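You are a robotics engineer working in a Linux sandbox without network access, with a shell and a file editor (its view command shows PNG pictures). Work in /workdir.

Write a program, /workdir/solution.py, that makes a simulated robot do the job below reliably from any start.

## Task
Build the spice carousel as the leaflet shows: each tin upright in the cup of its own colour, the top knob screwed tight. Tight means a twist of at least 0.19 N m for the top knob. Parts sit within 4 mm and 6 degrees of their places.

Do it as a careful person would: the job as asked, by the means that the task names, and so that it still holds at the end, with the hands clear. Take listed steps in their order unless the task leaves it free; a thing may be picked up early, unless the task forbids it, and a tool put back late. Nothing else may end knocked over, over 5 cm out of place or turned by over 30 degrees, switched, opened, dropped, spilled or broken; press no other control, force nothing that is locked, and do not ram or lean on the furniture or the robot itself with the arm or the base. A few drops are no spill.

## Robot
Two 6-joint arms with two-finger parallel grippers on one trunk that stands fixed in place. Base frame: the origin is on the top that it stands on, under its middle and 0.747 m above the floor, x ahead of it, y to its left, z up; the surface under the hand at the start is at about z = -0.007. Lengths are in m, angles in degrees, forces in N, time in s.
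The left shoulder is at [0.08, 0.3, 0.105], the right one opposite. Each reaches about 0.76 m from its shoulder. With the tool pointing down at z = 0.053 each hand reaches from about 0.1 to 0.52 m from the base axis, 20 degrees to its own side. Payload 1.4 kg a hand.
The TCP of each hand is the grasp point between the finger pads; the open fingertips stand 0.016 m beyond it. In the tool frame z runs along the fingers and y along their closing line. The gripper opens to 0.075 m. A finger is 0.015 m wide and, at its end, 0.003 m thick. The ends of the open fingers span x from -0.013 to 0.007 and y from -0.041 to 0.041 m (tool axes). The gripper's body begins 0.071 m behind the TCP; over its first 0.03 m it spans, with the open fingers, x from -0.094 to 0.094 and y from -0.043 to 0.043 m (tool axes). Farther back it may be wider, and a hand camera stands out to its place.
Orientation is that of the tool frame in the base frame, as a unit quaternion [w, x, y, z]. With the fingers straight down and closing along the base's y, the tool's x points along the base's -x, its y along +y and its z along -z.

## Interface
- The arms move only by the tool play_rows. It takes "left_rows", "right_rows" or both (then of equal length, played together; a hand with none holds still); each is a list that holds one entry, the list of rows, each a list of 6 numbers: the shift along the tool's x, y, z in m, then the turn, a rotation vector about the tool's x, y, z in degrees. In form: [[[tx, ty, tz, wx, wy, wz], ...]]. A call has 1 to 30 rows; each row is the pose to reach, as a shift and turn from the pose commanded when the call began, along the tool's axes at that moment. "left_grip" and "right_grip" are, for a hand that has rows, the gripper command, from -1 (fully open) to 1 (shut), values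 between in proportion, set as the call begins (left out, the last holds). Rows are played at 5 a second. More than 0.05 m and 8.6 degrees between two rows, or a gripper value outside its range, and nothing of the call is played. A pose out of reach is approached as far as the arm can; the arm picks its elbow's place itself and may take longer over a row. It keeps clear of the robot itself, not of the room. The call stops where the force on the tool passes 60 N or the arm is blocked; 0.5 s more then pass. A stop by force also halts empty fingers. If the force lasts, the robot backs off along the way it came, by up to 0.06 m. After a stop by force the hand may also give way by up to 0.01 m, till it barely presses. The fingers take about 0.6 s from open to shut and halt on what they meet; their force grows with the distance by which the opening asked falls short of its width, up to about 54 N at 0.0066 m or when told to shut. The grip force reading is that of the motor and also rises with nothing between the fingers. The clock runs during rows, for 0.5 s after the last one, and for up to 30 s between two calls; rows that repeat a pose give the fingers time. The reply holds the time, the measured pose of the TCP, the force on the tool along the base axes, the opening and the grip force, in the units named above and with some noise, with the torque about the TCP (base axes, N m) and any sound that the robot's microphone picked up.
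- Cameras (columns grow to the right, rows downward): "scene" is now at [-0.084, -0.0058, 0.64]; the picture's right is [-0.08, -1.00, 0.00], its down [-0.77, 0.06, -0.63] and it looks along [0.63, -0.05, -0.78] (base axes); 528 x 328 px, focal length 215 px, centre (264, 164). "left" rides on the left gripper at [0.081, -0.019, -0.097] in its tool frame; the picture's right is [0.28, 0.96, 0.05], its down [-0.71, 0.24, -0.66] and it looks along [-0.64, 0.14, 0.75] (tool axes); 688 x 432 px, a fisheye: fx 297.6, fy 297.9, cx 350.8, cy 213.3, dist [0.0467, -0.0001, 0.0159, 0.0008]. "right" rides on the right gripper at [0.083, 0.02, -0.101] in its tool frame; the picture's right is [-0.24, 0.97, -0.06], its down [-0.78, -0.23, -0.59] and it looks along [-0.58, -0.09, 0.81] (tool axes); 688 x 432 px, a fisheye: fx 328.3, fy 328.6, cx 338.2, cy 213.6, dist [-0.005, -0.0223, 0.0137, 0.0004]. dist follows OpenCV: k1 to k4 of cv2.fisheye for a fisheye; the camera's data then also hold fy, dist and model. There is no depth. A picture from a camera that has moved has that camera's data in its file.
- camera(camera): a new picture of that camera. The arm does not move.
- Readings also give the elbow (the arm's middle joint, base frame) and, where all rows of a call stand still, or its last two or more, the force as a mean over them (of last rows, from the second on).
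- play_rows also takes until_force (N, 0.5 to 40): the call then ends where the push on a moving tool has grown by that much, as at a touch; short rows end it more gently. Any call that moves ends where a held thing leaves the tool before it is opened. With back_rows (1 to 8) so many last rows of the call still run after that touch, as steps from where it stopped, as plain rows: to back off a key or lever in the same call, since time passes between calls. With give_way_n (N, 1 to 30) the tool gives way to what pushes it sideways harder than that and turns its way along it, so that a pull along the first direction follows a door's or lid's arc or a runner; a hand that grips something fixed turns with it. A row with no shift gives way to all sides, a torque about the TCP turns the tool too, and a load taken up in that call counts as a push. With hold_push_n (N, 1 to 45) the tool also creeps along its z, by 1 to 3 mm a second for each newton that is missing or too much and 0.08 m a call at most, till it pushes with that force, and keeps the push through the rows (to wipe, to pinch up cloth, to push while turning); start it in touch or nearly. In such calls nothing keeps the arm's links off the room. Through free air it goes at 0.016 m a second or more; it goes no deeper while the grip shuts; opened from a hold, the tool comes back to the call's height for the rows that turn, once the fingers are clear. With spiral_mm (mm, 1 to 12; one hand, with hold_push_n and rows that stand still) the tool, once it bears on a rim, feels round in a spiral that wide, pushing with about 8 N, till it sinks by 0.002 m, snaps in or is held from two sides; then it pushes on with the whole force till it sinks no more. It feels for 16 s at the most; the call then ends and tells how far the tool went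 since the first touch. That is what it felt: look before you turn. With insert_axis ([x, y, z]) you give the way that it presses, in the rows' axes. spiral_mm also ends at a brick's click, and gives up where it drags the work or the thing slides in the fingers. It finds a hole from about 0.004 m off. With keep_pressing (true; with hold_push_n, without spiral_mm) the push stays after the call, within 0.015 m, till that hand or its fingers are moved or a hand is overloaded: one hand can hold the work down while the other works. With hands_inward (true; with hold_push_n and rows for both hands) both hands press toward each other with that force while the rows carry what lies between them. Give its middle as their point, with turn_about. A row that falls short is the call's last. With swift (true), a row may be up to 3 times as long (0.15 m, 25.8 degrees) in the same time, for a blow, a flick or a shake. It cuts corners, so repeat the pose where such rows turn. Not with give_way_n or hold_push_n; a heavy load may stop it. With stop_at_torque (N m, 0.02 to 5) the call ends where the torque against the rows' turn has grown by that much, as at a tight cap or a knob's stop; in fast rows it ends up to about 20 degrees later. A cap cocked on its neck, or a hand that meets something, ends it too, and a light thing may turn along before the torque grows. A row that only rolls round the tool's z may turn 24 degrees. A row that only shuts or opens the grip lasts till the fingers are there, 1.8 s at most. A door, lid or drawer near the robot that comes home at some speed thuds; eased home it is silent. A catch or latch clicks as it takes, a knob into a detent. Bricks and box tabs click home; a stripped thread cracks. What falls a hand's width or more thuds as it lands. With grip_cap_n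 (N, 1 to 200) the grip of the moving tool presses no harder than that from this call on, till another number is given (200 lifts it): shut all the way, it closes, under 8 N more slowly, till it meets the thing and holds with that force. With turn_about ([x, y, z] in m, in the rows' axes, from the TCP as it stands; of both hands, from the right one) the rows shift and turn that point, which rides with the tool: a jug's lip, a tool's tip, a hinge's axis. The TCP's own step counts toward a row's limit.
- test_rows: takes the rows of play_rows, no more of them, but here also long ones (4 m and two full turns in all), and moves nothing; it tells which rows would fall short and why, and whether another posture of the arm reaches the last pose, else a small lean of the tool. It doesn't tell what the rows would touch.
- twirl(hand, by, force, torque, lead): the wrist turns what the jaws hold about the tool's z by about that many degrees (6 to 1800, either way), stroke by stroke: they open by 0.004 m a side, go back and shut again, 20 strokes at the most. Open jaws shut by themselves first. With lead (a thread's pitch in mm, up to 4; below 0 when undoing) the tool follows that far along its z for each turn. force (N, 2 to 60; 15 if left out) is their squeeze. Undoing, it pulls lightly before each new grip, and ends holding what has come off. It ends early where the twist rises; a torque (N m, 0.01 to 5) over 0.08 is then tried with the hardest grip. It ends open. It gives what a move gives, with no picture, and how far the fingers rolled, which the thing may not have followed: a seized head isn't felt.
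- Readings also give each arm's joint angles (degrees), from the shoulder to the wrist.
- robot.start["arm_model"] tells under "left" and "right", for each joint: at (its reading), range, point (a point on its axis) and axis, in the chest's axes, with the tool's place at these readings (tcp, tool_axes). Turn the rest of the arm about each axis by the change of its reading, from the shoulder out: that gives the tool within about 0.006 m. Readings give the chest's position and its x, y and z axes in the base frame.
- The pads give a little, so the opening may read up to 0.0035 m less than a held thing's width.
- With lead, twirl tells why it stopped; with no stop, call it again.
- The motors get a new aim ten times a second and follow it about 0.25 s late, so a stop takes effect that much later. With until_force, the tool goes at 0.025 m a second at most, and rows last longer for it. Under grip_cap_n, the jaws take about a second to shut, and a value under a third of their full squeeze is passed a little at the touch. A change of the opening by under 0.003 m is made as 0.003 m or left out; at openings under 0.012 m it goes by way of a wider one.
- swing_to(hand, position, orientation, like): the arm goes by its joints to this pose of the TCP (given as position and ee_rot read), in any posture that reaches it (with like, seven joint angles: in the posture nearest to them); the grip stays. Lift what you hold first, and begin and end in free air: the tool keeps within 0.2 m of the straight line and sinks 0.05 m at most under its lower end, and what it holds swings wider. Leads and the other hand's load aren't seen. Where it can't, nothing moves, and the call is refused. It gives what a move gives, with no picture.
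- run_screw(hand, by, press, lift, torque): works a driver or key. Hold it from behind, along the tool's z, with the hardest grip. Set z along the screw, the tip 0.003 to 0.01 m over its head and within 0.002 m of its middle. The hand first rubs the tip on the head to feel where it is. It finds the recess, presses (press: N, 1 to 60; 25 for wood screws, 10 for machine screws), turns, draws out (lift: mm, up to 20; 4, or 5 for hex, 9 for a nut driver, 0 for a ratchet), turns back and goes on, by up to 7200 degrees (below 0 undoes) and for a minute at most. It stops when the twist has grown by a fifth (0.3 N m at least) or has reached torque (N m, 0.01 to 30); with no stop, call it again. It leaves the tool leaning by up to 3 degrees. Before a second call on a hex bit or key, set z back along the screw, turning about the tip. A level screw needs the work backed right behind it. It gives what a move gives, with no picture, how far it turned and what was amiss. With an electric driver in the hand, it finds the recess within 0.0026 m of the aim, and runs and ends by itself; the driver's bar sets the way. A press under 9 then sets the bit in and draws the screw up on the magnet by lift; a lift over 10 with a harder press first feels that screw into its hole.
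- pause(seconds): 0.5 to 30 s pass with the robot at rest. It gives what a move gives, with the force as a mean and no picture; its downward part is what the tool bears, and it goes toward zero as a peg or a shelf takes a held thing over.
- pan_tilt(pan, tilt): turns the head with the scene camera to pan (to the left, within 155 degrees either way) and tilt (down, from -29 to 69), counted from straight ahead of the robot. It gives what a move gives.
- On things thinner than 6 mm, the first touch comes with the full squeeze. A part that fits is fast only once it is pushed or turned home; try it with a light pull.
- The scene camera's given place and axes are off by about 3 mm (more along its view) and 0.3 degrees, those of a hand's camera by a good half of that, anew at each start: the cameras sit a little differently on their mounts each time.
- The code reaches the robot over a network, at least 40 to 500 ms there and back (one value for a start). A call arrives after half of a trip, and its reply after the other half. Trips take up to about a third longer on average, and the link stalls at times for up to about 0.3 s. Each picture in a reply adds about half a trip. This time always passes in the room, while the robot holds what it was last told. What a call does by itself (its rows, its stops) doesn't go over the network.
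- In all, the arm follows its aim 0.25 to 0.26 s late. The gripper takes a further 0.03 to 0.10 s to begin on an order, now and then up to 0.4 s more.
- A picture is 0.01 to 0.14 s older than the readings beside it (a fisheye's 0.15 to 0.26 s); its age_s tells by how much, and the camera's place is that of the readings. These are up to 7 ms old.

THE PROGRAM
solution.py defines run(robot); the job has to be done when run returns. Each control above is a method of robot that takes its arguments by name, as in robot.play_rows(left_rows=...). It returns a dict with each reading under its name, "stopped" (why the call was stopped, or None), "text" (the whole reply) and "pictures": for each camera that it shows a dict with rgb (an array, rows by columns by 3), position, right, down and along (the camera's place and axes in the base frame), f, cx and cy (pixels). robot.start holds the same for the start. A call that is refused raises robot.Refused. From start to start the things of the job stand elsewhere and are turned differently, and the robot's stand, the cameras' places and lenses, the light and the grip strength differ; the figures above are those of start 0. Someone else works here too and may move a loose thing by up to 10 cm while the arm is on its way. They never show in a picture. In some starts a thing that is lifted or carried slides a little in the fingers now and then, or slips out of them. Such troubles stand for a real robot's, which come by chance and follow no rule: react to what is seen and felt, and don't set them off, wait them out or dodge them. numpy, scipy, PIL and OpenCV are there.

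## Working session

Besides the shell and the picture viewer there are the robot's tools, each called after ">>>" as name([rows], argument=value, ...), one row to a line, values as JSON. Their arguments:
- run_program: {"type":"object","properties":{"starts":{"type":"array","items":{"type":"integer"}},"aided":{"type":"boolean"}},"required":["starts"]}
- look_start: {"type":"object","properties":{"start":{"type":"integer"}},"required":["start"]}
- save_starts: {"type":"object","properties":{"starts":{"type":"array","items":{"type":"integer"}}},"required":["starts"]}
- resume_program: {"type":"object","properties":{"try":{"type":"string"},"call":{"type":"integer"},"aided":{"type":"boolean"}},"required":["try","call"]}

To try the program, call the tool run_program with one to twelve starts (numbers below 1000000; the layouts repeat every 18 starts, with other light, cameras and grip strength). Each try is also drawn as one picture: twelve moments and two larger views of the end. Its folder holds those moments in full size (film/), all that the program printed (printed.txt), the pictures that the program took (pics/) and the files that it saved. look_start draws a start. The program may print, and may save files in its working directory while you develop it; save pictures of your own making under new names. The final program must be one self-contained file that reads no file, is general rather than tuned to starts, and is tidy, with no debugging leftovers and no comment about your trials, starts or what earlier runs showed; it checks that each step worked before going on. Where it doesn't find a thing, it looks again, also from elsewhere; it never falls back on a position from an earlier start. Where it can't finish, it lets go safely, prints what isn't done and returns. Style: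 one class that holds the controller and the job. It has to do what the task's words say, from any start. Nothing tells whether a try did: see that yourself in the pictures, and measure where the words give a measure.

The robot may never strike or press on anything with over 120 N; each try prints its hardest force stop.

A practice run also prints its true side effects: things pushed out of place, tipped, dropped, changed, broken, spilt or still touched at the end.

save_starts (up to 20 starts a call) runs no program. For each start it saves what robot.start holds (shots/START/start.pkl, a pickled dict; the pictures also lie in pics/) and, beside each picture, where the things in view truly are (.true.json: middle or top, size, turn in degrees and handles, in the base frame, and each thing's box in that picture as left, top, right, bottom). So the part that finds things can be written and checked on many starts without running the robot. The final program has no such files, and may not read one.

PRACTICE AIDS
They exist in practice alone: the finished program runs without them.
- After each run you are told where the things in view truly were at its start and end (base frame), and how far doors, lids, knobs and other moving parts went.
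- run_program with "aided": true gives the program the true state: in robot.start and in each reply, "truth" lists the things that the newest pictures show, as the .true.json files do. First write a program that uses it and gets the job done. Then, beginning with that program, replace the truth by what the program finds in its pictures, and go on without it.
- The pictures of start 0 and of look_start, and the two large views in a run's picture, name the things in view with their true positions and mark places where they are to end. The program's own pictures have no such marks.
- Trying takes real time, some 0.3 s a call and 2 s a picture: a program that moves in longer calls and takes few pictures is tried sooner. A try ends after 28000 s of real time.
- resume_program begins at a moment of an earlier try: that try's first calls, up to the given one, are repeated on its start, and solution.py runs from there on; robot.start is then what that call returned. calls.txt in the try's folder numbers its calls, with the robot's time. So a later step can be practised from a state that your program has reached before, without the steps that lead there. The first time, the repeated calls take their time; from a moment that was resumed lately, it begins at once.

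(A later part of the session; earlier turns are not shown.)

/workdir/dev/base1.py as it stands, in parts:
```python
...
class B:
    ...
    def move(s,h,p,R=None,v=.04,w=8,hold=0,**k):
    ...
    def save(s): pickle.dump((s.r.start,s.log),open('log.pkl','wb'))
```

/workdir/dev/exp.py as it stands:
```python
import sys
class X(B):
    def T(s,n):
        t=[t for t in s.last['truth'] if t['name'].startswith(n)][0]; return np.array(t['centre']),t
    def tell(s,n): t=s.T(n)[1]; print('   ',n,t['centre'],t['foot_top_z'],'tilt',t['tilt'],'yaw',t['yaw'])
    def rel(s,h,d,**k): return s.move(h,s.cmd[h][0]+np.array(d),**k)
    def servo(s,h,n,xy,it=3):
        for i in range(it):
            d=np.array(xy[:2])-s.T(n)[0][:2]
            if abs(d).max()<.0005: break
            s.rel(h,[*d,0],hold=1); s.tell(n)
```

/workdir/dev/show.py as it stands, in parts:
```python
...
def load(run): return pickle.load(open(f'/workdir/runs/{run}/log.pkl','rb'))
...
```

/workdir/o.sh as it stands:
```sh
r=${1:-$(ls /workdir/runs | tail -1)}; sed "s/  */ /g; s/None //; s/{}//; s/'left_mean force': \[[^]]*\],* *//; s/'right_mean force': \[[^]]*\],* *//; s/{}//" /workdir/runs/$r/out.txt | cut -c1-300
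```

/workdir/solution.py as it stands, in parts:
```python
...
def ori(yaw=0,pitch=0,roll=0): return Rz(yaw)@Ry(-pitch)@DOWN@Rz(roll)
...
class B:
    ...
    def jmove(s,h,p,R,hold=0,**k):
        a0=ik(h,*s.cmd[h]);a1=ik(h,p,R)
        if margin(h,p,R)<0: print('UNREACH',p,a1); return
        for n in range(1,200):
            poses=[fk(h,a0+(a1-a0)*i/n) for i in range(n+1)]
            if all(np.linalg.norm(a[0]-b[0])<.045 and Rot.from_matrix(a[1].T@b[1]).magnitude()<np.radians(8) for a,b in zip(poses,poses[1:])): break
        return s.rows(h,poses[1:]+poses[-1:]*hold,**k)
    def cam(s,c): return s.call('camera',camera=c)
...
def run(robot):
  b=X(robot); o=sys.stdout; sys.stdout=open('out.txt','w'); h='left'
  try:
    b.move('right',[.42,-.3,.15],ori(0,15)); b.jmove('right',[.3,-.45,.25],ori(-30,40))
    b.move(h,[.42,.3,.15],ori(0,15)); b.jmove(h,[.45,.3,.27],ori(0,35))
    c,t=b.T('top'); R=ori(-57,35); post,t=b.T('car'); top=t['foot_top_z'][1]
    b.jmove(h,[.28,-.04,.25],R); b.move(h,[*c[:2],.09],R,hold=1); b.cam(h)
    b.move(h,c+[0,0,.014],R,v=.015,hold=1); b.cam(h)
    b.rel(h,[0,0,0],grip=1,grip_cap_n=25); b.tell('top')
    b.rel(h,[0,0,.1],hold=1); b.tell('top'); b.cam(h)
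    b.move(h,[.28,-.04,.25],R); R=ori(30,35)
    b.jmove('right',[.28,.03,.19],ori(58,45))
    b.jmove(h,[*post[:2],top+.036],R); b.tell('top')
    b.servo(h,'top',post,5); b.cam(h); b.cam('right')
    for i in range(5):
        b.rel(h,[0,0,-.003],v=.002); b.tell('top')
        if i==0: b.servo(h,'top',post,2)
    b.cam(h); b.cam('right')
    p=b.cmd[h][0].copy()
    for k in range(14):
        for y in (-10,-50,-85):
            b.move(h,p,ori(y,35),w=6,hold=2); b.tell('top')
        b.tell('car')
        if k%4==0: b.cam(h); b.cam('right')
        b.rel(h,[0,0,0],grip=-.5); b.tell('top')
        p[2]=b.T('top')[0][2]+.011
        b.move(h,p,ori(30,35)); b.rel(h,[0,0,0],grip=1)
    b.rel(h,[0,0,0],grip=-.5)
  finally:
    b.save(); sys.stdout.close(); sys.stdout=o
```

```bash
cd /workdir; sh o.sh | sed -n '7,200p' | sed 's/^left \[[^]]*\]//; s/ t [0-9.]* //' | awk '/^ (top|car)/{printf "%s",$0;next}{printf "\n%s",$0}' | cut -c1-250 | head -60
```

```text
 err [1.4 0.5 5.7] [-0.1 -0.3 0. ] F [0.4, 0.1, 1.0] T [0.03, 0.02, -0.03] w 0.075 0.1
 err [1.3 1.2 0.7] [ 0.1 -0.2 0.1] F [-0.9, 0.5, 0.3] T [0.03, 0.0, -0.02] w 0.0349 21.7 top [0.358, -0.168, 0.01] [-0.008, 0.027] tilt 0 yaw -63.0
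 err [ 2.4 -0.2 5.4] [-0.3 -0.5 0. ] F [0.0, -0.3, 0.4] T [-0.03, -0.01, -0.02] w 0.0349 21.7 top [0.358, -0.169, 0.114] [0.097, 0.132] tilt 0 yaw -63.0
 err [-0.3 -1.5 -1.4] [ 0.1 -0.2 0.1] F [1.8, -3.0, 1.1] T [-0.04, -0.03, -0.07] w 0.0349 20.7
right [0.28 0.03 0.19] err [ 82.2 -114. 16.4] [ -1.4 0.2 -21.1] F [1.9, -2.2, 1.2] T [0.08, 0.2, -0.04] w 0.0748 0.1{'right hand out of reach, approached as far as the arm can': 'row 12 (row 12: the arm would meet the other arm; short by 0.044 m and 
 err [ 1.7 -3.5 -0.2] [-0.1 0.2 -0.4] F [-1.7, 0.8, -2.2] T [-0.02, -0.03, -0.02] w 0.0349 21.3 top [0.33, 0.165, 0.225] [0.207, 0.243] tilt 1 yaw 23.0
 err [ 2.9 -2.5 -0.4] [-0.1 0.2 -0.2] F [0.7, -0.5, 0.3] T [0.03, -0.04, 0.0] w 0.0349 21.4 top [0.328, 0.167, 0.225] [0.207, 0.243] tilt 1 yaw 23.0
 err [ 2.7 -2. -1. ] [-0.2 0.1 -0.2] F [0.8, -1.1, -0.3] T [-0.03, -0.01, -0.01] w 0.0349 21.0 top [0.326, 0.166, 0.224] [0.207, 0.242] tilt 1 yaw 24.0
 err [ 1.3 -1.4 -1.1] [-0.1 0.2 -0.1] F [0.4, -0.6, -0.4] T [0.0, 0.04, 0.01] w 0.0349 22.0 top [0.325, 0.165, 0.224] [0.207, 0.242] tilt 1 yaw 24.0
 err [ 0.4 -1.4 -1.1] [-0. 0.2 -0.1] F [0.0, -0.4, -0.2] T [-0.06, 0.05, 0.0] w 0.0349 21.8 top [0.325, 0.165, 0.224] [0.207, 0.242] tilt 1 yaw 24.0
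 err [-0.4 -0.9 -1.1] [-0. 0.2 -0.1] F [0.1, 0.1, -0.7] T [-0.01, 0.0, -0.01] w 0.0349 21.7 top [0.325, 0.165, 0.224] [0.207, 0.242] tilt 1 yaw 24.0
 err [-0.6 -0.9 -0.6] [ 0.2 0.5 -0. ] F [-0.1, -0.3, 0.9] T [-0.02, 0.04, -0.01] w 0.0349 21.3
```

```bash
cd /workdir; python3 - <<'E'
s=open('solution.py').read()
s=s.replace("    b.jmove('right',[.28,.03,.19],ori(58,45))\n","").replace("; b.cam('right')","").replace("if k%4==0: b.cam(h)","pass").replace("; b.cam(h)","").replace("    b.cam(h)\n","")
open('solution.py','w').write(s)
E
```

```text
(no output)
```

>>> run_program(starts=[20], aided=true)

```text
start 20: the program ran to its end; ended at 258 s after 108 calls; force stops 0; side effects: wj spice base is still touched; picture: runs/008_start20/film.png
truly, at the start (base frame, m): carousel base middle [0.326, 0.165, 0.096], turned -75.0 degrees; paprika tin middle [0.389, -0.085, 0.02], turned 47.0 degrees; turmeric tin middle [0.396, 0.051, 0.02], turned 82.0 degrees; oregano tin middle [0.313, 0.002, 0.02], turned 18.0 degrees; cinnamon tin middle [0.306, -0.358, 0.02], turned -129.0 degrees; poppy tin middle [0.222, -0.049, 0.02], turned -39.0 degrees; garlic tin middle [0.555, -0.15, 0.02], turned 161.0 degrees; large turntable middle [0.303, 0.607, 0.011], turned -172.0 degrees; cumin tin middle [0.111, 0.01, 0.02], turned -36.0 degrees; sumac tin middle [0.25, -0.117, 0.02], turned 59.0 degrees; pepper tin middle [0.11, -0.151, 0.02], turned 19.0 degrees; ginger tin middle [0.474, -0.262, 0.02], turned -118.0 degrees; small turntable middle [0.405, 0.362, 0.021], turned -77.0 degrees; spacer column middle [0.457, -0.192, 0.021], turned -61.0 degrees; brass collar middle [0.464, -0.07, -0.001], turned -91.0 degrees; top knob middle [0.356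, -0.169, 0.01], turned -63.0 degrees
truly, at the end (base frame, m): carousel base middle [0.399, 0.181, 0.096], turned -142.0 degrees; paprika tin middle [0.389, -0.085, 0.02], turned 47.0 degrees; turmeric tin middle [0.399, 0.043, 0.02], turned 82.0 degrees; oregano tin middle [0.313, 0.002, 0.02], turned 18.0 degrees; cinnamon tin middle [0.306, -0.358, 0.02], turned -129.0 degrees; poppy tin middle [0.222, -0.049, 0.02], turned -39.0 degrees; garlic tin middle [0.555, -0.15, 0.02], turned 161.0 degrees; large turntable middle [0.303, 0.607, 0.011], turned -172.0 degrees; cumin tin middle [0.111, 0.01, 0.02], turned -36.0 degrees; sumac tin middle [0.25, -0.117, 0.02], turned 59.0 degrees; pepper tin middle [0.11, -0.151, 0.02], turned 19.0 degrees; ginger tin middle [0.474, -0.262, 0.02], turned -118.0 degrees; small turntable middle [0.405, 0.362, 0.021], turned -77.0 degrees; spacer column middle [0.457, -0.192, 0.021], turned -61.0 degrees; brass collar middle [0.464, -0.07, -0.001], turned -91.0 degrees; top knob middle [0.391, 0.086, 0.009], turned -92.0 degrees
```

```bash
cd /workdir; sh o.sh | sed -n '24,200p' | sed 's/^left \[[^]]*\]//; s/ t [0-9.]* //; s/\] \[[^]]*\] tilt/] tilt/; s/,//g' | awk '/^ (top|car)/{printf "%s",$0;next}{printf "\n%s",$0}' | cut -c1-250 | grep -v "w 0.05" | grep top | head -48
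```

```text
 top [0.325 0.164 0.226] tilt 1 yaw 23.0
 err [-1.6 -1.9 -1.9] [-0.2 0.4 -0. ] F [-0.1 -1.2 0.0] T [-0.03 -0.02 -0.02] w 0.0349 21.4 top [0.325 0.164 0.222] tilt 2 yaw 23.0
 err [-1.2 -1. -1.8] [0. 0.4 0.1] F [-0.5 0.3 -0.8] T [0.01 0.02 0.0] w 0.0349 21.0 top [0.326 0.166 0.222] tilt 2 yaw 23.0
 err [-1.4 -0.4 -1.8] [-0. 0.3 -0.1] F [-0.4 0.0 -0.5] T [-0.01 -0.01 0.01] w 0.0349 21.0 top [0.326 0.166 0.222] tilt 2 yaw 23.0
 err [-0.8 -0.9 -0.4] [0. 0.3 0.1] F [-0.1 0.2 0.7] T [0.0 0.03 -0.01] w 0.0349 21.3 top [0.327 0.165 0.22] tilt 2 yaw 23.0
 err [-0.6 -1.2 -0.5] [ 0. 0.4 -0. ] F [0.5 -1.0 1.9] T [0.03 0.07 -0.03] w 0.0349 20.9 top [0.327 0.165 0.217] tilt 2 yaw 23.0
 err [-0.6 -1. 2.4] [-0.2 0. -0.1] F [0.6 0.4 1.9] T [-0.02 0.06 0.0] w 0.0349 21.5 top [0.327 0.165 0.217] tilt 1 yaw 23.0
 err [-0.6 -0.6 5.2] [-0.7 -0.5 -0.1] F [-0.1 -0.8 4.2] T [-0.05 0.05 0.04] w 0.0349 20.8 top [0.327 0.165 0.217] tilt 1 yaw 23.0
 err [ 2.6 -0.8 5.8] [-0.5 -1.6 0.4] F [-0.5 -1.2 2.9] T [0.03 0.01 0.06] w 0.0349 21.2 top [0.33 0.161 0.217] tilt 2 yaw -16.0
 err [ 2.6 -2.5 5.8] [-0.8 -1.7 0.4] F [-0.8 0.4 1.8] T [0.01 0.04 0.01] w 0.0349 21.4 top [0.326 0.157 0.217] tilt 3 yaw -56.0
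 err [ 0.7 -3. 5.3] [-1. -1.2 0.1] F [-1.0 0.4 1.9] T [0.02 -0.03 -0.02] w 0.0349 21.6 top [0.32 0.156 0.217] tilt 2 yaw -91.0 car [0.326 0.165 0.096] tilt 0 yaw -75.0
 err [ 63.7 -28.7 93.8] [-10.3 -20.6 2.5] F [-8.3 3.6 21.2] T [-0.04 0.01 -0.06] w 0.0134 25.6 top [0.393 0.087 0.009] tilt 72 yaw -84.0
 err [ 62.5 -40.3 95.6] [-14.2 -19.2 -0. ] F [-2.9 3.0 18.8] T [-0.92 0.44 -0.03] w 0.0044 27.4 top [0.393 0.089 0.009] tilt 72 yaw -84.0
 err [ 58. -46.3 92. ] [-17. -16.8 -0.9] F [-0.5 3.0 23.7] T [-0.79 0.85 0.06] w 0.0109 25.0 top [0.394 0.089 0.009] tilt 72 yaw -85.0 car [0.373 0.161 0.108] tilt 12 yaw -120.0
 err [70.4 -9.4 71.3] [ -6.5 -18.2 5.8] F [-0.3 8.4 13.5] T [-1.13 -0.03 0.01] w 0.041 22.4 top [0.39 0.082 0.009] tilt 72 yaw -93.0
 err [87. -7.8 72.5] [ -6.6 -21.1 4.4] F [3.6 8.6 17.4] T [-1.12 0.66 0.01] w 0.0413 24.0 top [0.39 0.08 0.009] tilt 72 yaw -93.0 car [0.407 0.163 0.101] tilt 4 yaw -153.0
 err [ 7.3 -2. 7.9] [ 0.2 -2.1 0.8] F [0.0 0.0 1.7] T [0.03 0.02 -0.02] w 0.0 0.7 top [0.391 0.086 0.009] tilt 70 yaw -92.0
 err [ 7.3 -1.8 7.5] [-0.7 -2.4 0.4] F [-0.7 -0.4 0.4] T [0.02 -0.02 0.04] w 0.0 0.0 top [0.391 0.086 0.009] tilt 70 yaw -92.0
 err [14.7 -8.9 18.8] [-1.6 -5.3 -0.5] F [-3.6 -0.2 0.1] T [-0.02 -0.1 0.02] w 0.0 0.1{'the left forearm leant on something up to 9 N': ''} top [0.391 0.086 0.009] tilt 70 yaw -92.0 car [0.401 0.179 0.1] tilt 3 yaw -140.0
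 err [ 8.4 -2.7 7.8] [-0.1 -1.8 0.4] F [-0.3 -0.2 4.5] T [0.04 -0.01 0.04] w 0.0 0.4 top [0.391 0.086 0.009] tilt 70 yaw -92.0
 err [ 7.6 -2.7 7.2] [-0.9 -2.1 0.4] F [-1.0 -0.3 1.0] T [-0.04 -0.04 0.02] w 0.0 0.1 top [0.391 0.086 0.009] tilt 70 yaw -92.0
 err [14.8 -9. 18.9] [-1.4 -5.3 -0.5] F [-2.5 0.1 2.0] T [-0.03 -0.1 -0.01] w 0.0 0.0{'the left forearm leant on something up to 10 N': ''} top [0.391 0.086 0.009] tilt 70 yaw -92.0 car [0.401 0.179 0.1] tilt 3 yaw -140.0
 err [ 7.3 -2.1 7.8] [-0.3 -2. 0.6] F [0.5 0.8 2.6] T [0.06 0.0 0.04] w 0.0 5.3 top [0.391 0.086 0.009] tilt 70 yaw -92.0
 err [ 6.6 -2.5 6.6] [-0.5 -2. 0.4] F [-0.7 0.8 2.0] T [0.03 0.01 0.01] w 0.0 5.0 top [0.391 0.086 0.009] tilt 70 yaw -92.0
 err [15.1 -9.3 18.3] [-1.6 -5.8 -0.5] F [-2.8 -1.2 2.0] T [-0.05 -0.09 0.03] w 0.0 4.4{'the left forearm leant on something up to 9 N': ''} top [0.391 0.086 0.009] tilt 70 yaw -92.0 car [0.402 0.179 0.1] tilt 3 yaw -140.0
 err [ 8. -2.2 7.6] [ 0.3 -2. 0.6] F [-0.7 -0.2 1.4] T [0.01 -0.07 0.04] w 0.0 42.4 top [0.391 0.086 0.009] tilt 70 yaw -92.0
 err [ 7.5 -2.3 6.9] [-0.7 -2.1 0.2] F [-0.5 0.3 1.5] T [0.01 0.0 0.04] w 0.0 42.6 top [0.391 0.086 0.009] tilt 70 yaw -92.0
 err [16.6 -9.9 19.2] [-1.7 -5.6 -0.6] F [-3.3 -0.7 1.1] T [-0.04 -0.08 -0.01] w 0.0 42.0{'the left forearm leant on something up to 9 N': ''} top [0.391 0.086 0.009] tilt 70 yaw -92.0 car [0.402 0.179 0.1] tilt 3 yaw -140.0
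 err [ 7.9 -3.1 7.9] [-0.4 -1.9 0.5] F [-0.2 0.5 2.8] T [0.05 0.06 0.03] w 0.0 42.0 top [0.391 0.086 0.009] tilt 70 yaw -92.0
 err [ 7.1 -3. 6.8] [-0.8 -2. 0.1] F [-1.0 -0.3 1.3] T [0.0 -0.03 0.03] w 0.0 42.6 top [0.391 0.086 0.009] tilt 70 yaw -92.0
 err [16.6 -9.8 19.2] [-1.8 -5.8 -0.7] F [-2.6 -1.4 1.9] T [-0.02 -0.12 0.0] w 0.0 43.2{'the left forearm leant on something up to 10 N': ''} top [0.391 0.086 0.009] tilt 70 yaw -92.0 car [0.403 0.18 0.1] tilt 4 yaw -140.0
 err [ 8.4 -4.4 7.2] [-0.7 -2. 0.6] F [1.3 -0.4 1.1] T [-0.01 -0.03 0.04] w 0.0 25.0 top [0.391 0.086 0.009] tilt 70 yaw -92.0
 err [ 7.7 -3.1 6.9] [-0.6 -2.1 0.1] F [0.1 -0.2 0.6] T [-0.05 -0.08 0.03] w 0.0 25.7 top [0.391 0.086 0.009] tilt 70 yaw -92.0
 err [14.6 -9.6 18.2] [-1.4 -5.7 -0.8] F [-1.9 -1.9 2.4] T [-0.02 -0.07 0.05] w 0.0 25.9{'the left forearm leant on something up to 11 N': ''} top [0.391 0.086 0.009] tilt 70 yaw -92.0 car [0.403 0.179 0.1] tilt 3 yaw -140.0
 err [ 8.4 -3.4 7.9] [-0.3 -2. 0.5] F [0.3 -0.5 1.7] T [0.02 -0.04 0.06] w 0.0004 0.1 top [0.391 0.086 0.009] tilt 70 yaw -92.0
 err [ 7.3 -2.4 7.2] [-0.9 -2.1 0.4] F [-0.8 -0.3 0.4] T [0.01 -0.02 0.07] w 0.0004 0.1 top [0.391 0.086 0.009] tilt 70 yaw -92.0
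 err [14.1 -7.7 18.1] [-1.1 -5.2 -0.3] F [-2.7 -0.7 2.0] T [-0.04 -0.09 0.01] w 0.0004 0.2{'the left forearm leant on something up to 11 N': ''} top [0.391 0.086 0.009] tilt 70 yaw -92.0 car [0.403 0.179 0.1] tilt 3 yaw -141.0
 err [ 7.7 -4. 7.5] [-0.7 -2.1 0.7] F [0.4 -0.7 1.5] T [0.0 -0.03 0.08] w 0.0 42.4 top [0.391 0.086 0.009] tilt 70 yaw -92.0
 err [ 7.6 -3.4 6.5] [-0.8 -2.1 0.2] F [-1.0 1.2 3.3] T [-0.03 -0.07 0.04] w 0.0 42.6 top [0.391 0.086 0.009] tilt 70 yaw -92.0
 err [16.4 -9.5 18.3] [-1.6 -5.8 -0.5] F [-1.8 -1.1 1.7] T [-0.03 -0.09 0.0] w 0.0 42.1{'the left forearm leant on something up to 11 N': ''} top [0.391 0.086 0.009] tilt 70 yaw -92.0 car [0.404 0.179 0.1] tilt 4 yaw -141.0
 err [ 8. -4.3 7.2] [-0.7 -1.9 0.1] F [-0.4 0.0 5.3] T [0.0 -0.01 0.0] w 0.0 0.5 top [0.391 0.086 0.009] tilt 70 yaw -92.0
 err [ 6.7 -2.8 6.6] [-0.4 -2.1 0.2] F [-0.2 0.4 1.0] T [-0.01 0.0 0.05] w 0.0 0.2 top [0.391 0.086 0.009] tilt 70 yaw -92.0
 err [14.8 -8.4 17.6] [-1.4 -5.5 -0.6] F [-2.4 -1.4 2.3] T [-0.02 -0.1 -0.01] w 0.0 0.4{'the left forearm leant on something up to 11 N': ''} top [0.391 0.086 0.009] tilt 70 yaw -92.0 car [0.404 0.18 0.1] tilt 4 yaw -141.0
 err [ 7.4 -3.9 6.8] [-0.3 -1.8 0.5] F [0.6 0.0 1.1] T [-0.01 -0.02 -0.01] w 0.0 29.8 top [0.391 0.086 0.009] tilt 70 yaw -92.0
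 err [ 6.9 -2.8 6.1] [-0.6 -2.1 0.1] F [-0.8 0.4 1.2] T [0.05 -0.03 0.01] w 0.0 29.7 top [0.391 0.086 0.009] tilt 70 yaw -92.0
 err [ 16.1 -10.1 18.5] [-1.6 -5.6 -0.8] F [-3.5 -0.9 1.3] T [-0.03 -0.08 0.0] w 0.0 30.6{'the left forearm leant on something up to 12 N': ''} top [0.391 0.086 0.009] tilt 70 yaw -92.0 car [0.405 0.18 0.101] tilt 4 yaw -141.0
 err [ 7.1 -3.7 6.9] [-0.5 -1.7 0.5] F [-0.3 -0.7 3.0] T [0.0 -0.04 -0.03] w 0.0 33.5 top [0.391 0.086 0.009] tilt 70 yaw -92.0
 err [ 6.8 -2.8 6. ] [-0.6 -2.2 0.3] F [-1.0 0.1 2.0] T [-0.02 -0.04 0.02] w 0.0 33.2 top [0.391 0.086 0.009] tilt 70 yaw -92.0
```

```bash
cd /workdir; sed -n 17,24p runs/008_start20/calls.txt; cat dev/base1.py dev/exp.py > solution.py; cat >> solution.py <<'E'
def run(robot):
  b=X(robot); o=sys.stdout; sys.stdout=open('out.txt','w'); h='left'
  try:
    post,t=b.T('car'); top=t['foot_top_z'][1]
    b.rel(h,[0,0,-.009],v=.002); b.tell('top')
    p=b.cmd[h][0].copy(); P={}
    for k in range(10):
        for y in range(20,-90,-10):
            if k==0:
                p[:2]+=np.clip(post[:2]-b.T('top')[0][:2],-.003,.003)*.8; P[y]=p.copy()
            elif y not in (20,-30,-80): continue
            b.move(h,np.r_[P[y][:2],p[2]],ori(y,35),w=5); b.tell('top')
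        b.tell('car')
        b.rel(h,[0,0,0],grip=-.5); b.tell('top')
        if b.T('top')[0][2]<.19: break
        p[2]=b.T('top')[0][2]+.011
        b.move(h,np.r_[P[20][:2],p[2]],ori(30,35)); b.rel(h,[0,0,0],grip=1)
    b.rel(h,[0,0,0],grip=-.5)
  finally:
    b.save(); sys.stdout.close(); sys.stdout=o
E
cat > o2.sh <<'E'
sh /workdir/o.sh | sed 's/^left \[[^]]*\]//; s/ t [0-9.]* //; s/\] \[[^]]*\] tilt/] tilt/; s/,//g' | awk '/^ (top|car|ball|large)/{printf "%s",$0;next}{printf "\n%s",$0}' | cut -c1-300
E
```

```text
17 28.4 s play_rows
18 29.6 s play_rows
19 30.7 s play_rows
20 31.8 s play_rows
21 32.9 s play_rows
22 34.0 s play_rows
23 35.2 s play_rows
24 37.7 s play_rows
```

>>> resume_program(try="008_start20", call=19, aided=true)

```text
start 20: the program ran to its end; ended at 175 s after 70 calls; force stops 0; side effects: the hand isn't clear of wj spice knob; picture: runs/009_start20/film.png
truly, at the start (base frame, m): carousel base middle [0.326, 0.165, 0.096], turned -75.0 degrees; paprika tin middle [0.389, -0.085, 0.02], turned 47.0 degrees; turmeric tin middle [0.396, 0.051, 0.02], turned 82.0 degrees; oregano tin middle [0.313, 0.002, 0.02], turned 18.0 degrees; cinnamon tin middle [0.306, -0.358, 0.02], turned -129.0 degrees; poppy tin middle [0.222, -0.049, 0.02], turned -39.0 degrees; garlic tin middle [0.555, -0.15, 0.02], turned 161.0 degrees; large turntable middle [0.303, 0.607, 0.011], turned -172.0 degrees; cumin tin middle [0.111, 0.01, 0.02], turned -36.0 degrees; sumac tin middle [0.25, -0.117, 0.02], turned 59.0 degrees; pepper tin middle [0.11, -0.151, 0.02], turned 19.0 degrees; ginger tin middle [0.474, -0.262, 0.02], turned -118.0 degrees; small turntable middle [0.405, 0.362, 0.021], turned -77.0 degrees; spacer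 column middle [0.457, -0.192, 0.021], turned -61.0 degrees; brass collar middle [0.464, -0.07, -0.001], turned -91.0 degrees; top knob middle [0.356, -0.169, 0.01], turned -63.0 degrees
truly, at the end (base frame, m): carousel base middle [0.326, 0.165, 0.096], turned -75.0 degrees; paprika tin middle [0.389, -0.085, 0.02], turned 47.0 degrees; turmeric tin middle [0.396, 0.051, 0.02], turned 82.0 degrees; oregano tin middle [0.313, 0.002, 0.02], turned 18.0 degrees; cinnamon tin middle [0.306, -0.358, 0.02], turned -129.0 degrees; poppy tin middle [0.222, -0.049, 0.02], turned -39.0 degrees; garlic tin middle [0.555, -0.15, 0.02], turned 161.0 degrees; large turntable middle [0.303, 0.607, 0.011], turned -172.0 degrees; cumin tin middle [0.111, 0.01, 0.02], turned -36.0 degrees; sumac tin middle [0.25, -0.117, 0.02], turned 59.0 degrees; pepper tin middle [0.11, -0.151, 0.02], turned 19.0 degrees; ginger tin middle [0.474, -0.262, 0.02], turned -118.0 degrees; small turntable middle [0.405, 0.362, 0.021], turned -77.0 degrees; spacer column middle [0.457, -0.192, 0.021], turned -61.0 degrees; brass collar middle [0.464, -0.07, -0.001], turned -91.0 degrees; top knob middle [0.326, 0.165, 0.209], turned 8.0 degrees
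```

```bash
cd /workdir; sh o2.sh | grep top | head -36
```

```text
 err [ 1.1 -0.8 3.8] [-0.2 -0.2 0. ] F [0.5 -0.3 2.4] T [-0.01 0.05 0.03] w 0.0349 20.6 top [0.327 0.165 0.217] tilt 1 yaw 23.0
 err [2.4 0.2 4.2] [ 0.3 -0.8 0.5] F [0.6 -0.2 1.1] T [-0.02 -0.01 0.01] w 0.0349 20.7 top [0.328 0.165 0.217] tilt 2 yaw 14.0
 err [4.3 0.3 4.4] [ 0.3 -1. 0.4] F [0.5 -1.6 2.0] T [0.03 0.0 0.03] w 0.0349 21.0 top [0.328 0.164 0.217] tilt 2 yaw 4.0
 err [ 5.5 -0.5 4.5] [-0.2 -1.4 0.5] F [0.6 -1.8 2.7] T [0.03 0.02 0.0] w 0.0349 20.6 top [0.327 0.163 0.217] tilt 2 yaw -6.0
 err [ 5.5 -1.7 4.5] [-0.5 -1.2 0.9] F [0.7 -0.8 1.7] T [0.05 -0.01 0.02] w 0.0349 22.0 top [0.326 0.162 0.217] tilt 2 yaw -16.0
 err [ 4.8 -2.5 4.4] [-0.4 -1.6 0.1] F [1.9 -2.4 1.7] T [0.0 0.02 0.02] w 0.0349 20.9 top [0.324 0.163 0.217] tilt 2 yaw -26.0
 err [ 4.2 -2.3 4.4] [-0.3 -1.3 0.5] F [-0.2 -0.5 0.6] T [-0.02 0.01 0.01] w 0.0349 21.5 top [0.324 0.164 0.217] tilt 2 yaw -36.0
 err [ 3.4 -1.2 1.6] [-0.2 -0.9 0.4] F [-0.9 0.2 -0.1] T [0.03 -0.04 -0.01] w 0.035 21.8 top [0.325 0.165 0.214] tilt 4 yaw -46.0
 err [ 3.1 -0.3 1.2] [ 0.1 -1. 0.4] F [0.0 0.1 -0.9] T [0.0 -0.01 0.04] w 0.0349 20.6 top [0.324 0.165 0.213] tilt 6 yaw -57.0
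 err [2.8 0.2 1.8] [ 0.2 -0.7 0.4] F [-1.4 0.0 -2.4] T [-0.04 -0.02 -0.01] w 0.0349 20.7 top [0.325 0.166 0.214] tilt 5 yaw -66.0
 err [3.1 1. 0.7] [ 0.3 -0.9 0.5] F [0.0 0.4 -0.5] T [0.05 -0.01 0.02] w 0.0349 20.7 top [0.325 0.166 0.213] tilt 5 yaw -76.0
 err [3.3 0.7 0.9] [ 0.7 -0.9 0.4] F [-2.7 -0.5 -2.8] T [0.0 -0.04 0.01] w 0.0349 21.6 top [0.325 0.166 0.213] tilt 5 yaw -86.0 car [0.326 0.165 0.096] tilt 0 yaw -75.0
 err [2.7 0.7 1.1] [ 0.3 -0.4 0.4] F [-0.9 0.1 -0.8] T [0.04 -0.01 0.02] w 0.0559 0.1 top [0.326 0.165 0.212] tilt 0 yaw -86.0
 err [1.9 0.6 1.9] [ 0.3 -0.7 0.9] F [1.3 -0.8 1.2] T [-0.18 -0.1 0.03] w 0.0349 21.1 top [0.326 0.165 0.212] tilt 0 yaw -95.0
 err [ 7.2 -2.8 2.1] [-0.3 -1.2 1. ] F [2.6 -0.8 -0.1] T [-0.2 0.12 0.07] w 0.0349 21.6 top [0.326 0.165 0.212] tilt 0 yaw -145.0
 err [ 5.6 -1.6 1.3] [-0.3 -1.1 0. ] F [-1.8 -1.1 -0.4] T [0.06 -0.18 0.08] w 0.0349 20.8 top [0.326 0.165 0.212] tilt 0 yaw 164.0 car [0.326 0.165 0.096] tilt 0 yaw -75.0
 err [ 4.4 -1.3 1.2] [-0.3 -0.9 0.1] F [-0.6 -0.8 0.0] T [-0.01 -0.04 0.04] w 0.0559 0.1 top [0.326 0.165 0.212] tilt 0 yaw 164.0
 err [2.2 1. 1.5] [ 0.4 -0.6 1.3] F [0.3 0.5 0.8] T [-0.14 -0.1 0.06] w 0.035 21.1 top [0.326 0.165 0.212] tilt 0 yaw 155.0
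 err [ 7.2 -2.5 2. ] [-0.2 -1.2 0.8] F [3.0 -1.4 -0.5] T [-0.1 0.06 0.09] w 0.035 21.4 top [0.326 0.165 0.212] tilt 0 yaw 105.0
 err [ 5.6 -1.3 1.3] [-0.5 -1.1 0.5] F [-1.6 -0.2 -0.1] T [-0.05 0.11 0.04] w 0.035 21.2 top [0.326 0.165 0.211] tilt 0 yaw 55.0 car [0.326 0.165 0.096] tilt 0 yaw -75.0
 err [ 2.3 -0.4 1. ] [-0.2 -0.4 0.2] F [-0.4 1.1 -1.4] T [0.0 0.0 0.01] w 0.056 0.0 top [0.326 0.165 0.211] tilt 0 yaw 55.0
 err [2.8 1.9 0.9] [ 0.2 -0.5 1. ] F [1.4 -1.9 1.0] T [0.02 -0.03 0.06] w 0.035 21.2 top [0.326 0.165 0.211] tilt 0 yaw 45.0
 err [ 7.7 -2.6 1.3] [-0.2 -1.1 0.5] F [1.8 -1.8 0.4] T [-0.06 -0.03 0.05] w 0.035 21.0 top [0.326 0.165 0.211] tilt 0 yaw -5.0
 err [ 5.5 -1.8 0.5] [-0.3 -1.1 0.2] F [-0.1 -1.0 -0.9] T [-0.06 0.2 0.09] w 0.035 21.6 top [0.326 0.165 0.211] tilt 0 yaw -55.0 car [0.326 0.165 0.096] tilt 0 yaw -75.0
 err [ 3.5 -1.3 0. ] [-0.2 -0.5 0.3] F [-0.3 0.7 -1.0] T [0.01 -0.04 -0.01] w 0.056 0.1 top [0.326 0.165 0.211] tilt 0 yaw -55.0
 err [2.8 1.6 2.3] [ 0.3 -0.4 1.2] F [0.2 0.1 0.9] T [-0.17 -0.1 0.08] w 0.035 21.8 top [0.326 0.165 0.211] tilt 0 yaw -64.0
 err [ 7.7 -2.7 2.5] [-0.2 -1.2 0.9] F [3.8 -2.3 0.2] T [-0.15 0.08 0.05] w 0.035 20.6 top [0.326 0.165 0.211] tilt 0 yaw -114.0
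 err [ 5.6 -2.3 1.7] [-0.4 -1.2 0.7] F [-1.2 -0.9 0.5] T [-0.06 0.07 0.01] w 0.035 21.2 top [0.326 0.165 0.211] tilt 0 yaw -164.0 car [0.326 0.165 0.096] tilt 0 yaw -75.0
 err [ 2.9 -0.6 1.2] [-0.2 -0.4 0.2] F [-0.5 -0.2 0.0] T [0.01 -0.03 0.04] w 0.056 0.0 top [0.326 0.165 0.211] tilt 0 yaw -164.0
 err [2.7 1.4 2.2] [ 0.2 -0.6 1.1] F [0.9 0.3 0.4] T [-0.19 -0.07 0.04] w 0.035 21.6 top [0.326 0.165 0.211] tilt 0 yaw -173.0
 err [ 7.5 -3.3 2.6] [-0.5 -1.4 0.7] F [1.7 -0.8 0.1] T [-0.03 0.07 -0.01] w 0.035 20.5 top [0.326 0.165 0.211] tilt 0 yaw 136.0
 err [ 5.4 -2.1 1.8] [-0.3 -1.3 0.7] F [0.1 -0.2 -1.2] T [0.02 0.2 0.03] w 0.035 21.5 top [0.326 0.165 0.21] tilt 0 yaw 86.0 car [0.326 0.165 0.096] tilt 0 yaw -75.0
 err [ 3.2 -1. 1.4] [-0.1 -0.4 0.3] F [0.0 0.3 -0.5] T [-0.03 0.01 -0.06] w 0.0562 0.0 top [0.326 0.165 0.21] tilt 0 yaw 86.0
 err [2.2 1.4 1.9] [ 0.2 -0.6 1.2] F [-1.2 1.4 0.2] T [-0.18 -0.1 0.05] w 0.035 22.0 top [0.326 0.165 0.21] tilt 0 yaw 77.0
 err [ 7.2 -2. 2.5] [-0.3 -0.9 0.7] F [3.4 -1.2 0.5] T [-0.1 0.08 0.08] w 0.035 22.3 top [0.326 0.165 0.21] tilt 0 yaw 27.0
 err [ 5.3 -1.4 1.7] [-0.3 -1.2 0.8] F [0.7 -0.5 -0.2] T [-0.01 0.18 0.06] w 0.035 21.8 top [0.326 0.165 0.21] tilt 0 yaw -23.0 car [0.326 0.165 0.096] tilt 0 yaw -75.0
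```

```bash
cd /workdir; sh o.sh | grep -A12 -m1 "yaw -23" | head -3 | cut -c1-100;  sh o.sh | grep "^left" | tail -8 | cut -c1-80; tail -2 runs/009_start20/calls.txt; cat dev/base1.py dev/exp.py > solution.py; python3 - <<'E' >> solution.py
import pickle
st,log=pickle.load(open('/workdir/runs/009_start20/log.pkl','rb'))
print('PP=',[l[2]['left_position'] for l in log[-7:-4]])
E
cat >> solution.py <<'E'
def run(robot):
  b=X(robot); o=sys.stdout; sys.stdout=open('out.txt','w'); h='left'
  try:
    b.rel(h,[0,0,0],grip=1,grip_cap_n=200); n=0
    for k in range(26):
        z=b.T('top')[0][2]+.012
        for y in ((-25,-80) if z>.2155 else range(20,-81,-10)):
            xy=[np.polyval(np.polyfit([20,-30,-80],np.array(PP)[:,i],2),y) for i in (0,1)]
            b.move(h,np.r_[xy,z],ori(y,35),w=8,hold=1); b.tell('top')
            if z<.2155: b.tell('car')
        b.rel(h,[0,0,0],grip=-.5)
        if abs(b.T('car')[1]['yaw']+75)>5: break
        b.move(h,np.r_[PP[0][:2],z],ori(30,35)); b.rel(h,[0,0,0],grip=1)
    b.rel(h,[0,0,0],grip=-.5)
  finally:
    b.save(); sys.stdout.close(); sys.stdout=o
E
```

```text
 top [0.326, 0.165, 0.21] [0.193, 0.227] tilt 0 yaw -23.0
 car [0.326, 0.165, 0.096] [-0.008, 0.2] tilt 0 yaw -75.0
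left [0.3258 0.1672 0.221 ] err [ 3.5 -1.5 1.2] [-0.2 -0.8 0.8] F [-0.1, -0.2, -1.2] T [-0.03, 0.0, 
left [0.3226 0.1616 0.22 ] err [1.8 0.2 0.9] [-0. -0.3 0. ] F [-0.4, 0.6, -0.5] 
left [0.3226 0.1616 0.22 ] err [2.2 1. 1.2] [ 0.4 -0.4 1.1] F [-0.2, 0.8, -0.6] 
left [0.3202 0.168 0.22 ] err [ 7.3 -2.6 1.6] [-0. -1.3 0.6] F [1.7, -1.3, 0.1] 
left [0.3258 0.1672 0.22 ] err [ 5.4 -1.7 0.8] [-0.2 -1.3 0.3] F [-0.9, -0.2, -0
left [0.3258 0.1672 0.22 ] err [ 3.7 -1.2 0.5] [ 0. -0.7 0.3] F [-0.3, 0.0, -0.3
left [0.3226 0.1616 0.22 ] err [1.7 0.6 1.3] [-0. -0.6 -0.2] F [-0.5, 0.9, -1.4]
left [0.3226 0.1616 0.22 ] err [2.1 0.1 1.1] [-0.2 -0.6 -0.1] F [-1.0, 0.9, 0.3]
left [0.3226 0.1616 0.22 ] err [2.1 0.2 1.2] [-0.2 -0.6 -0.1] F [0.0, 0.1, -0.7]
88 173.5 s play_rows
89 174.6 s play_rows
```

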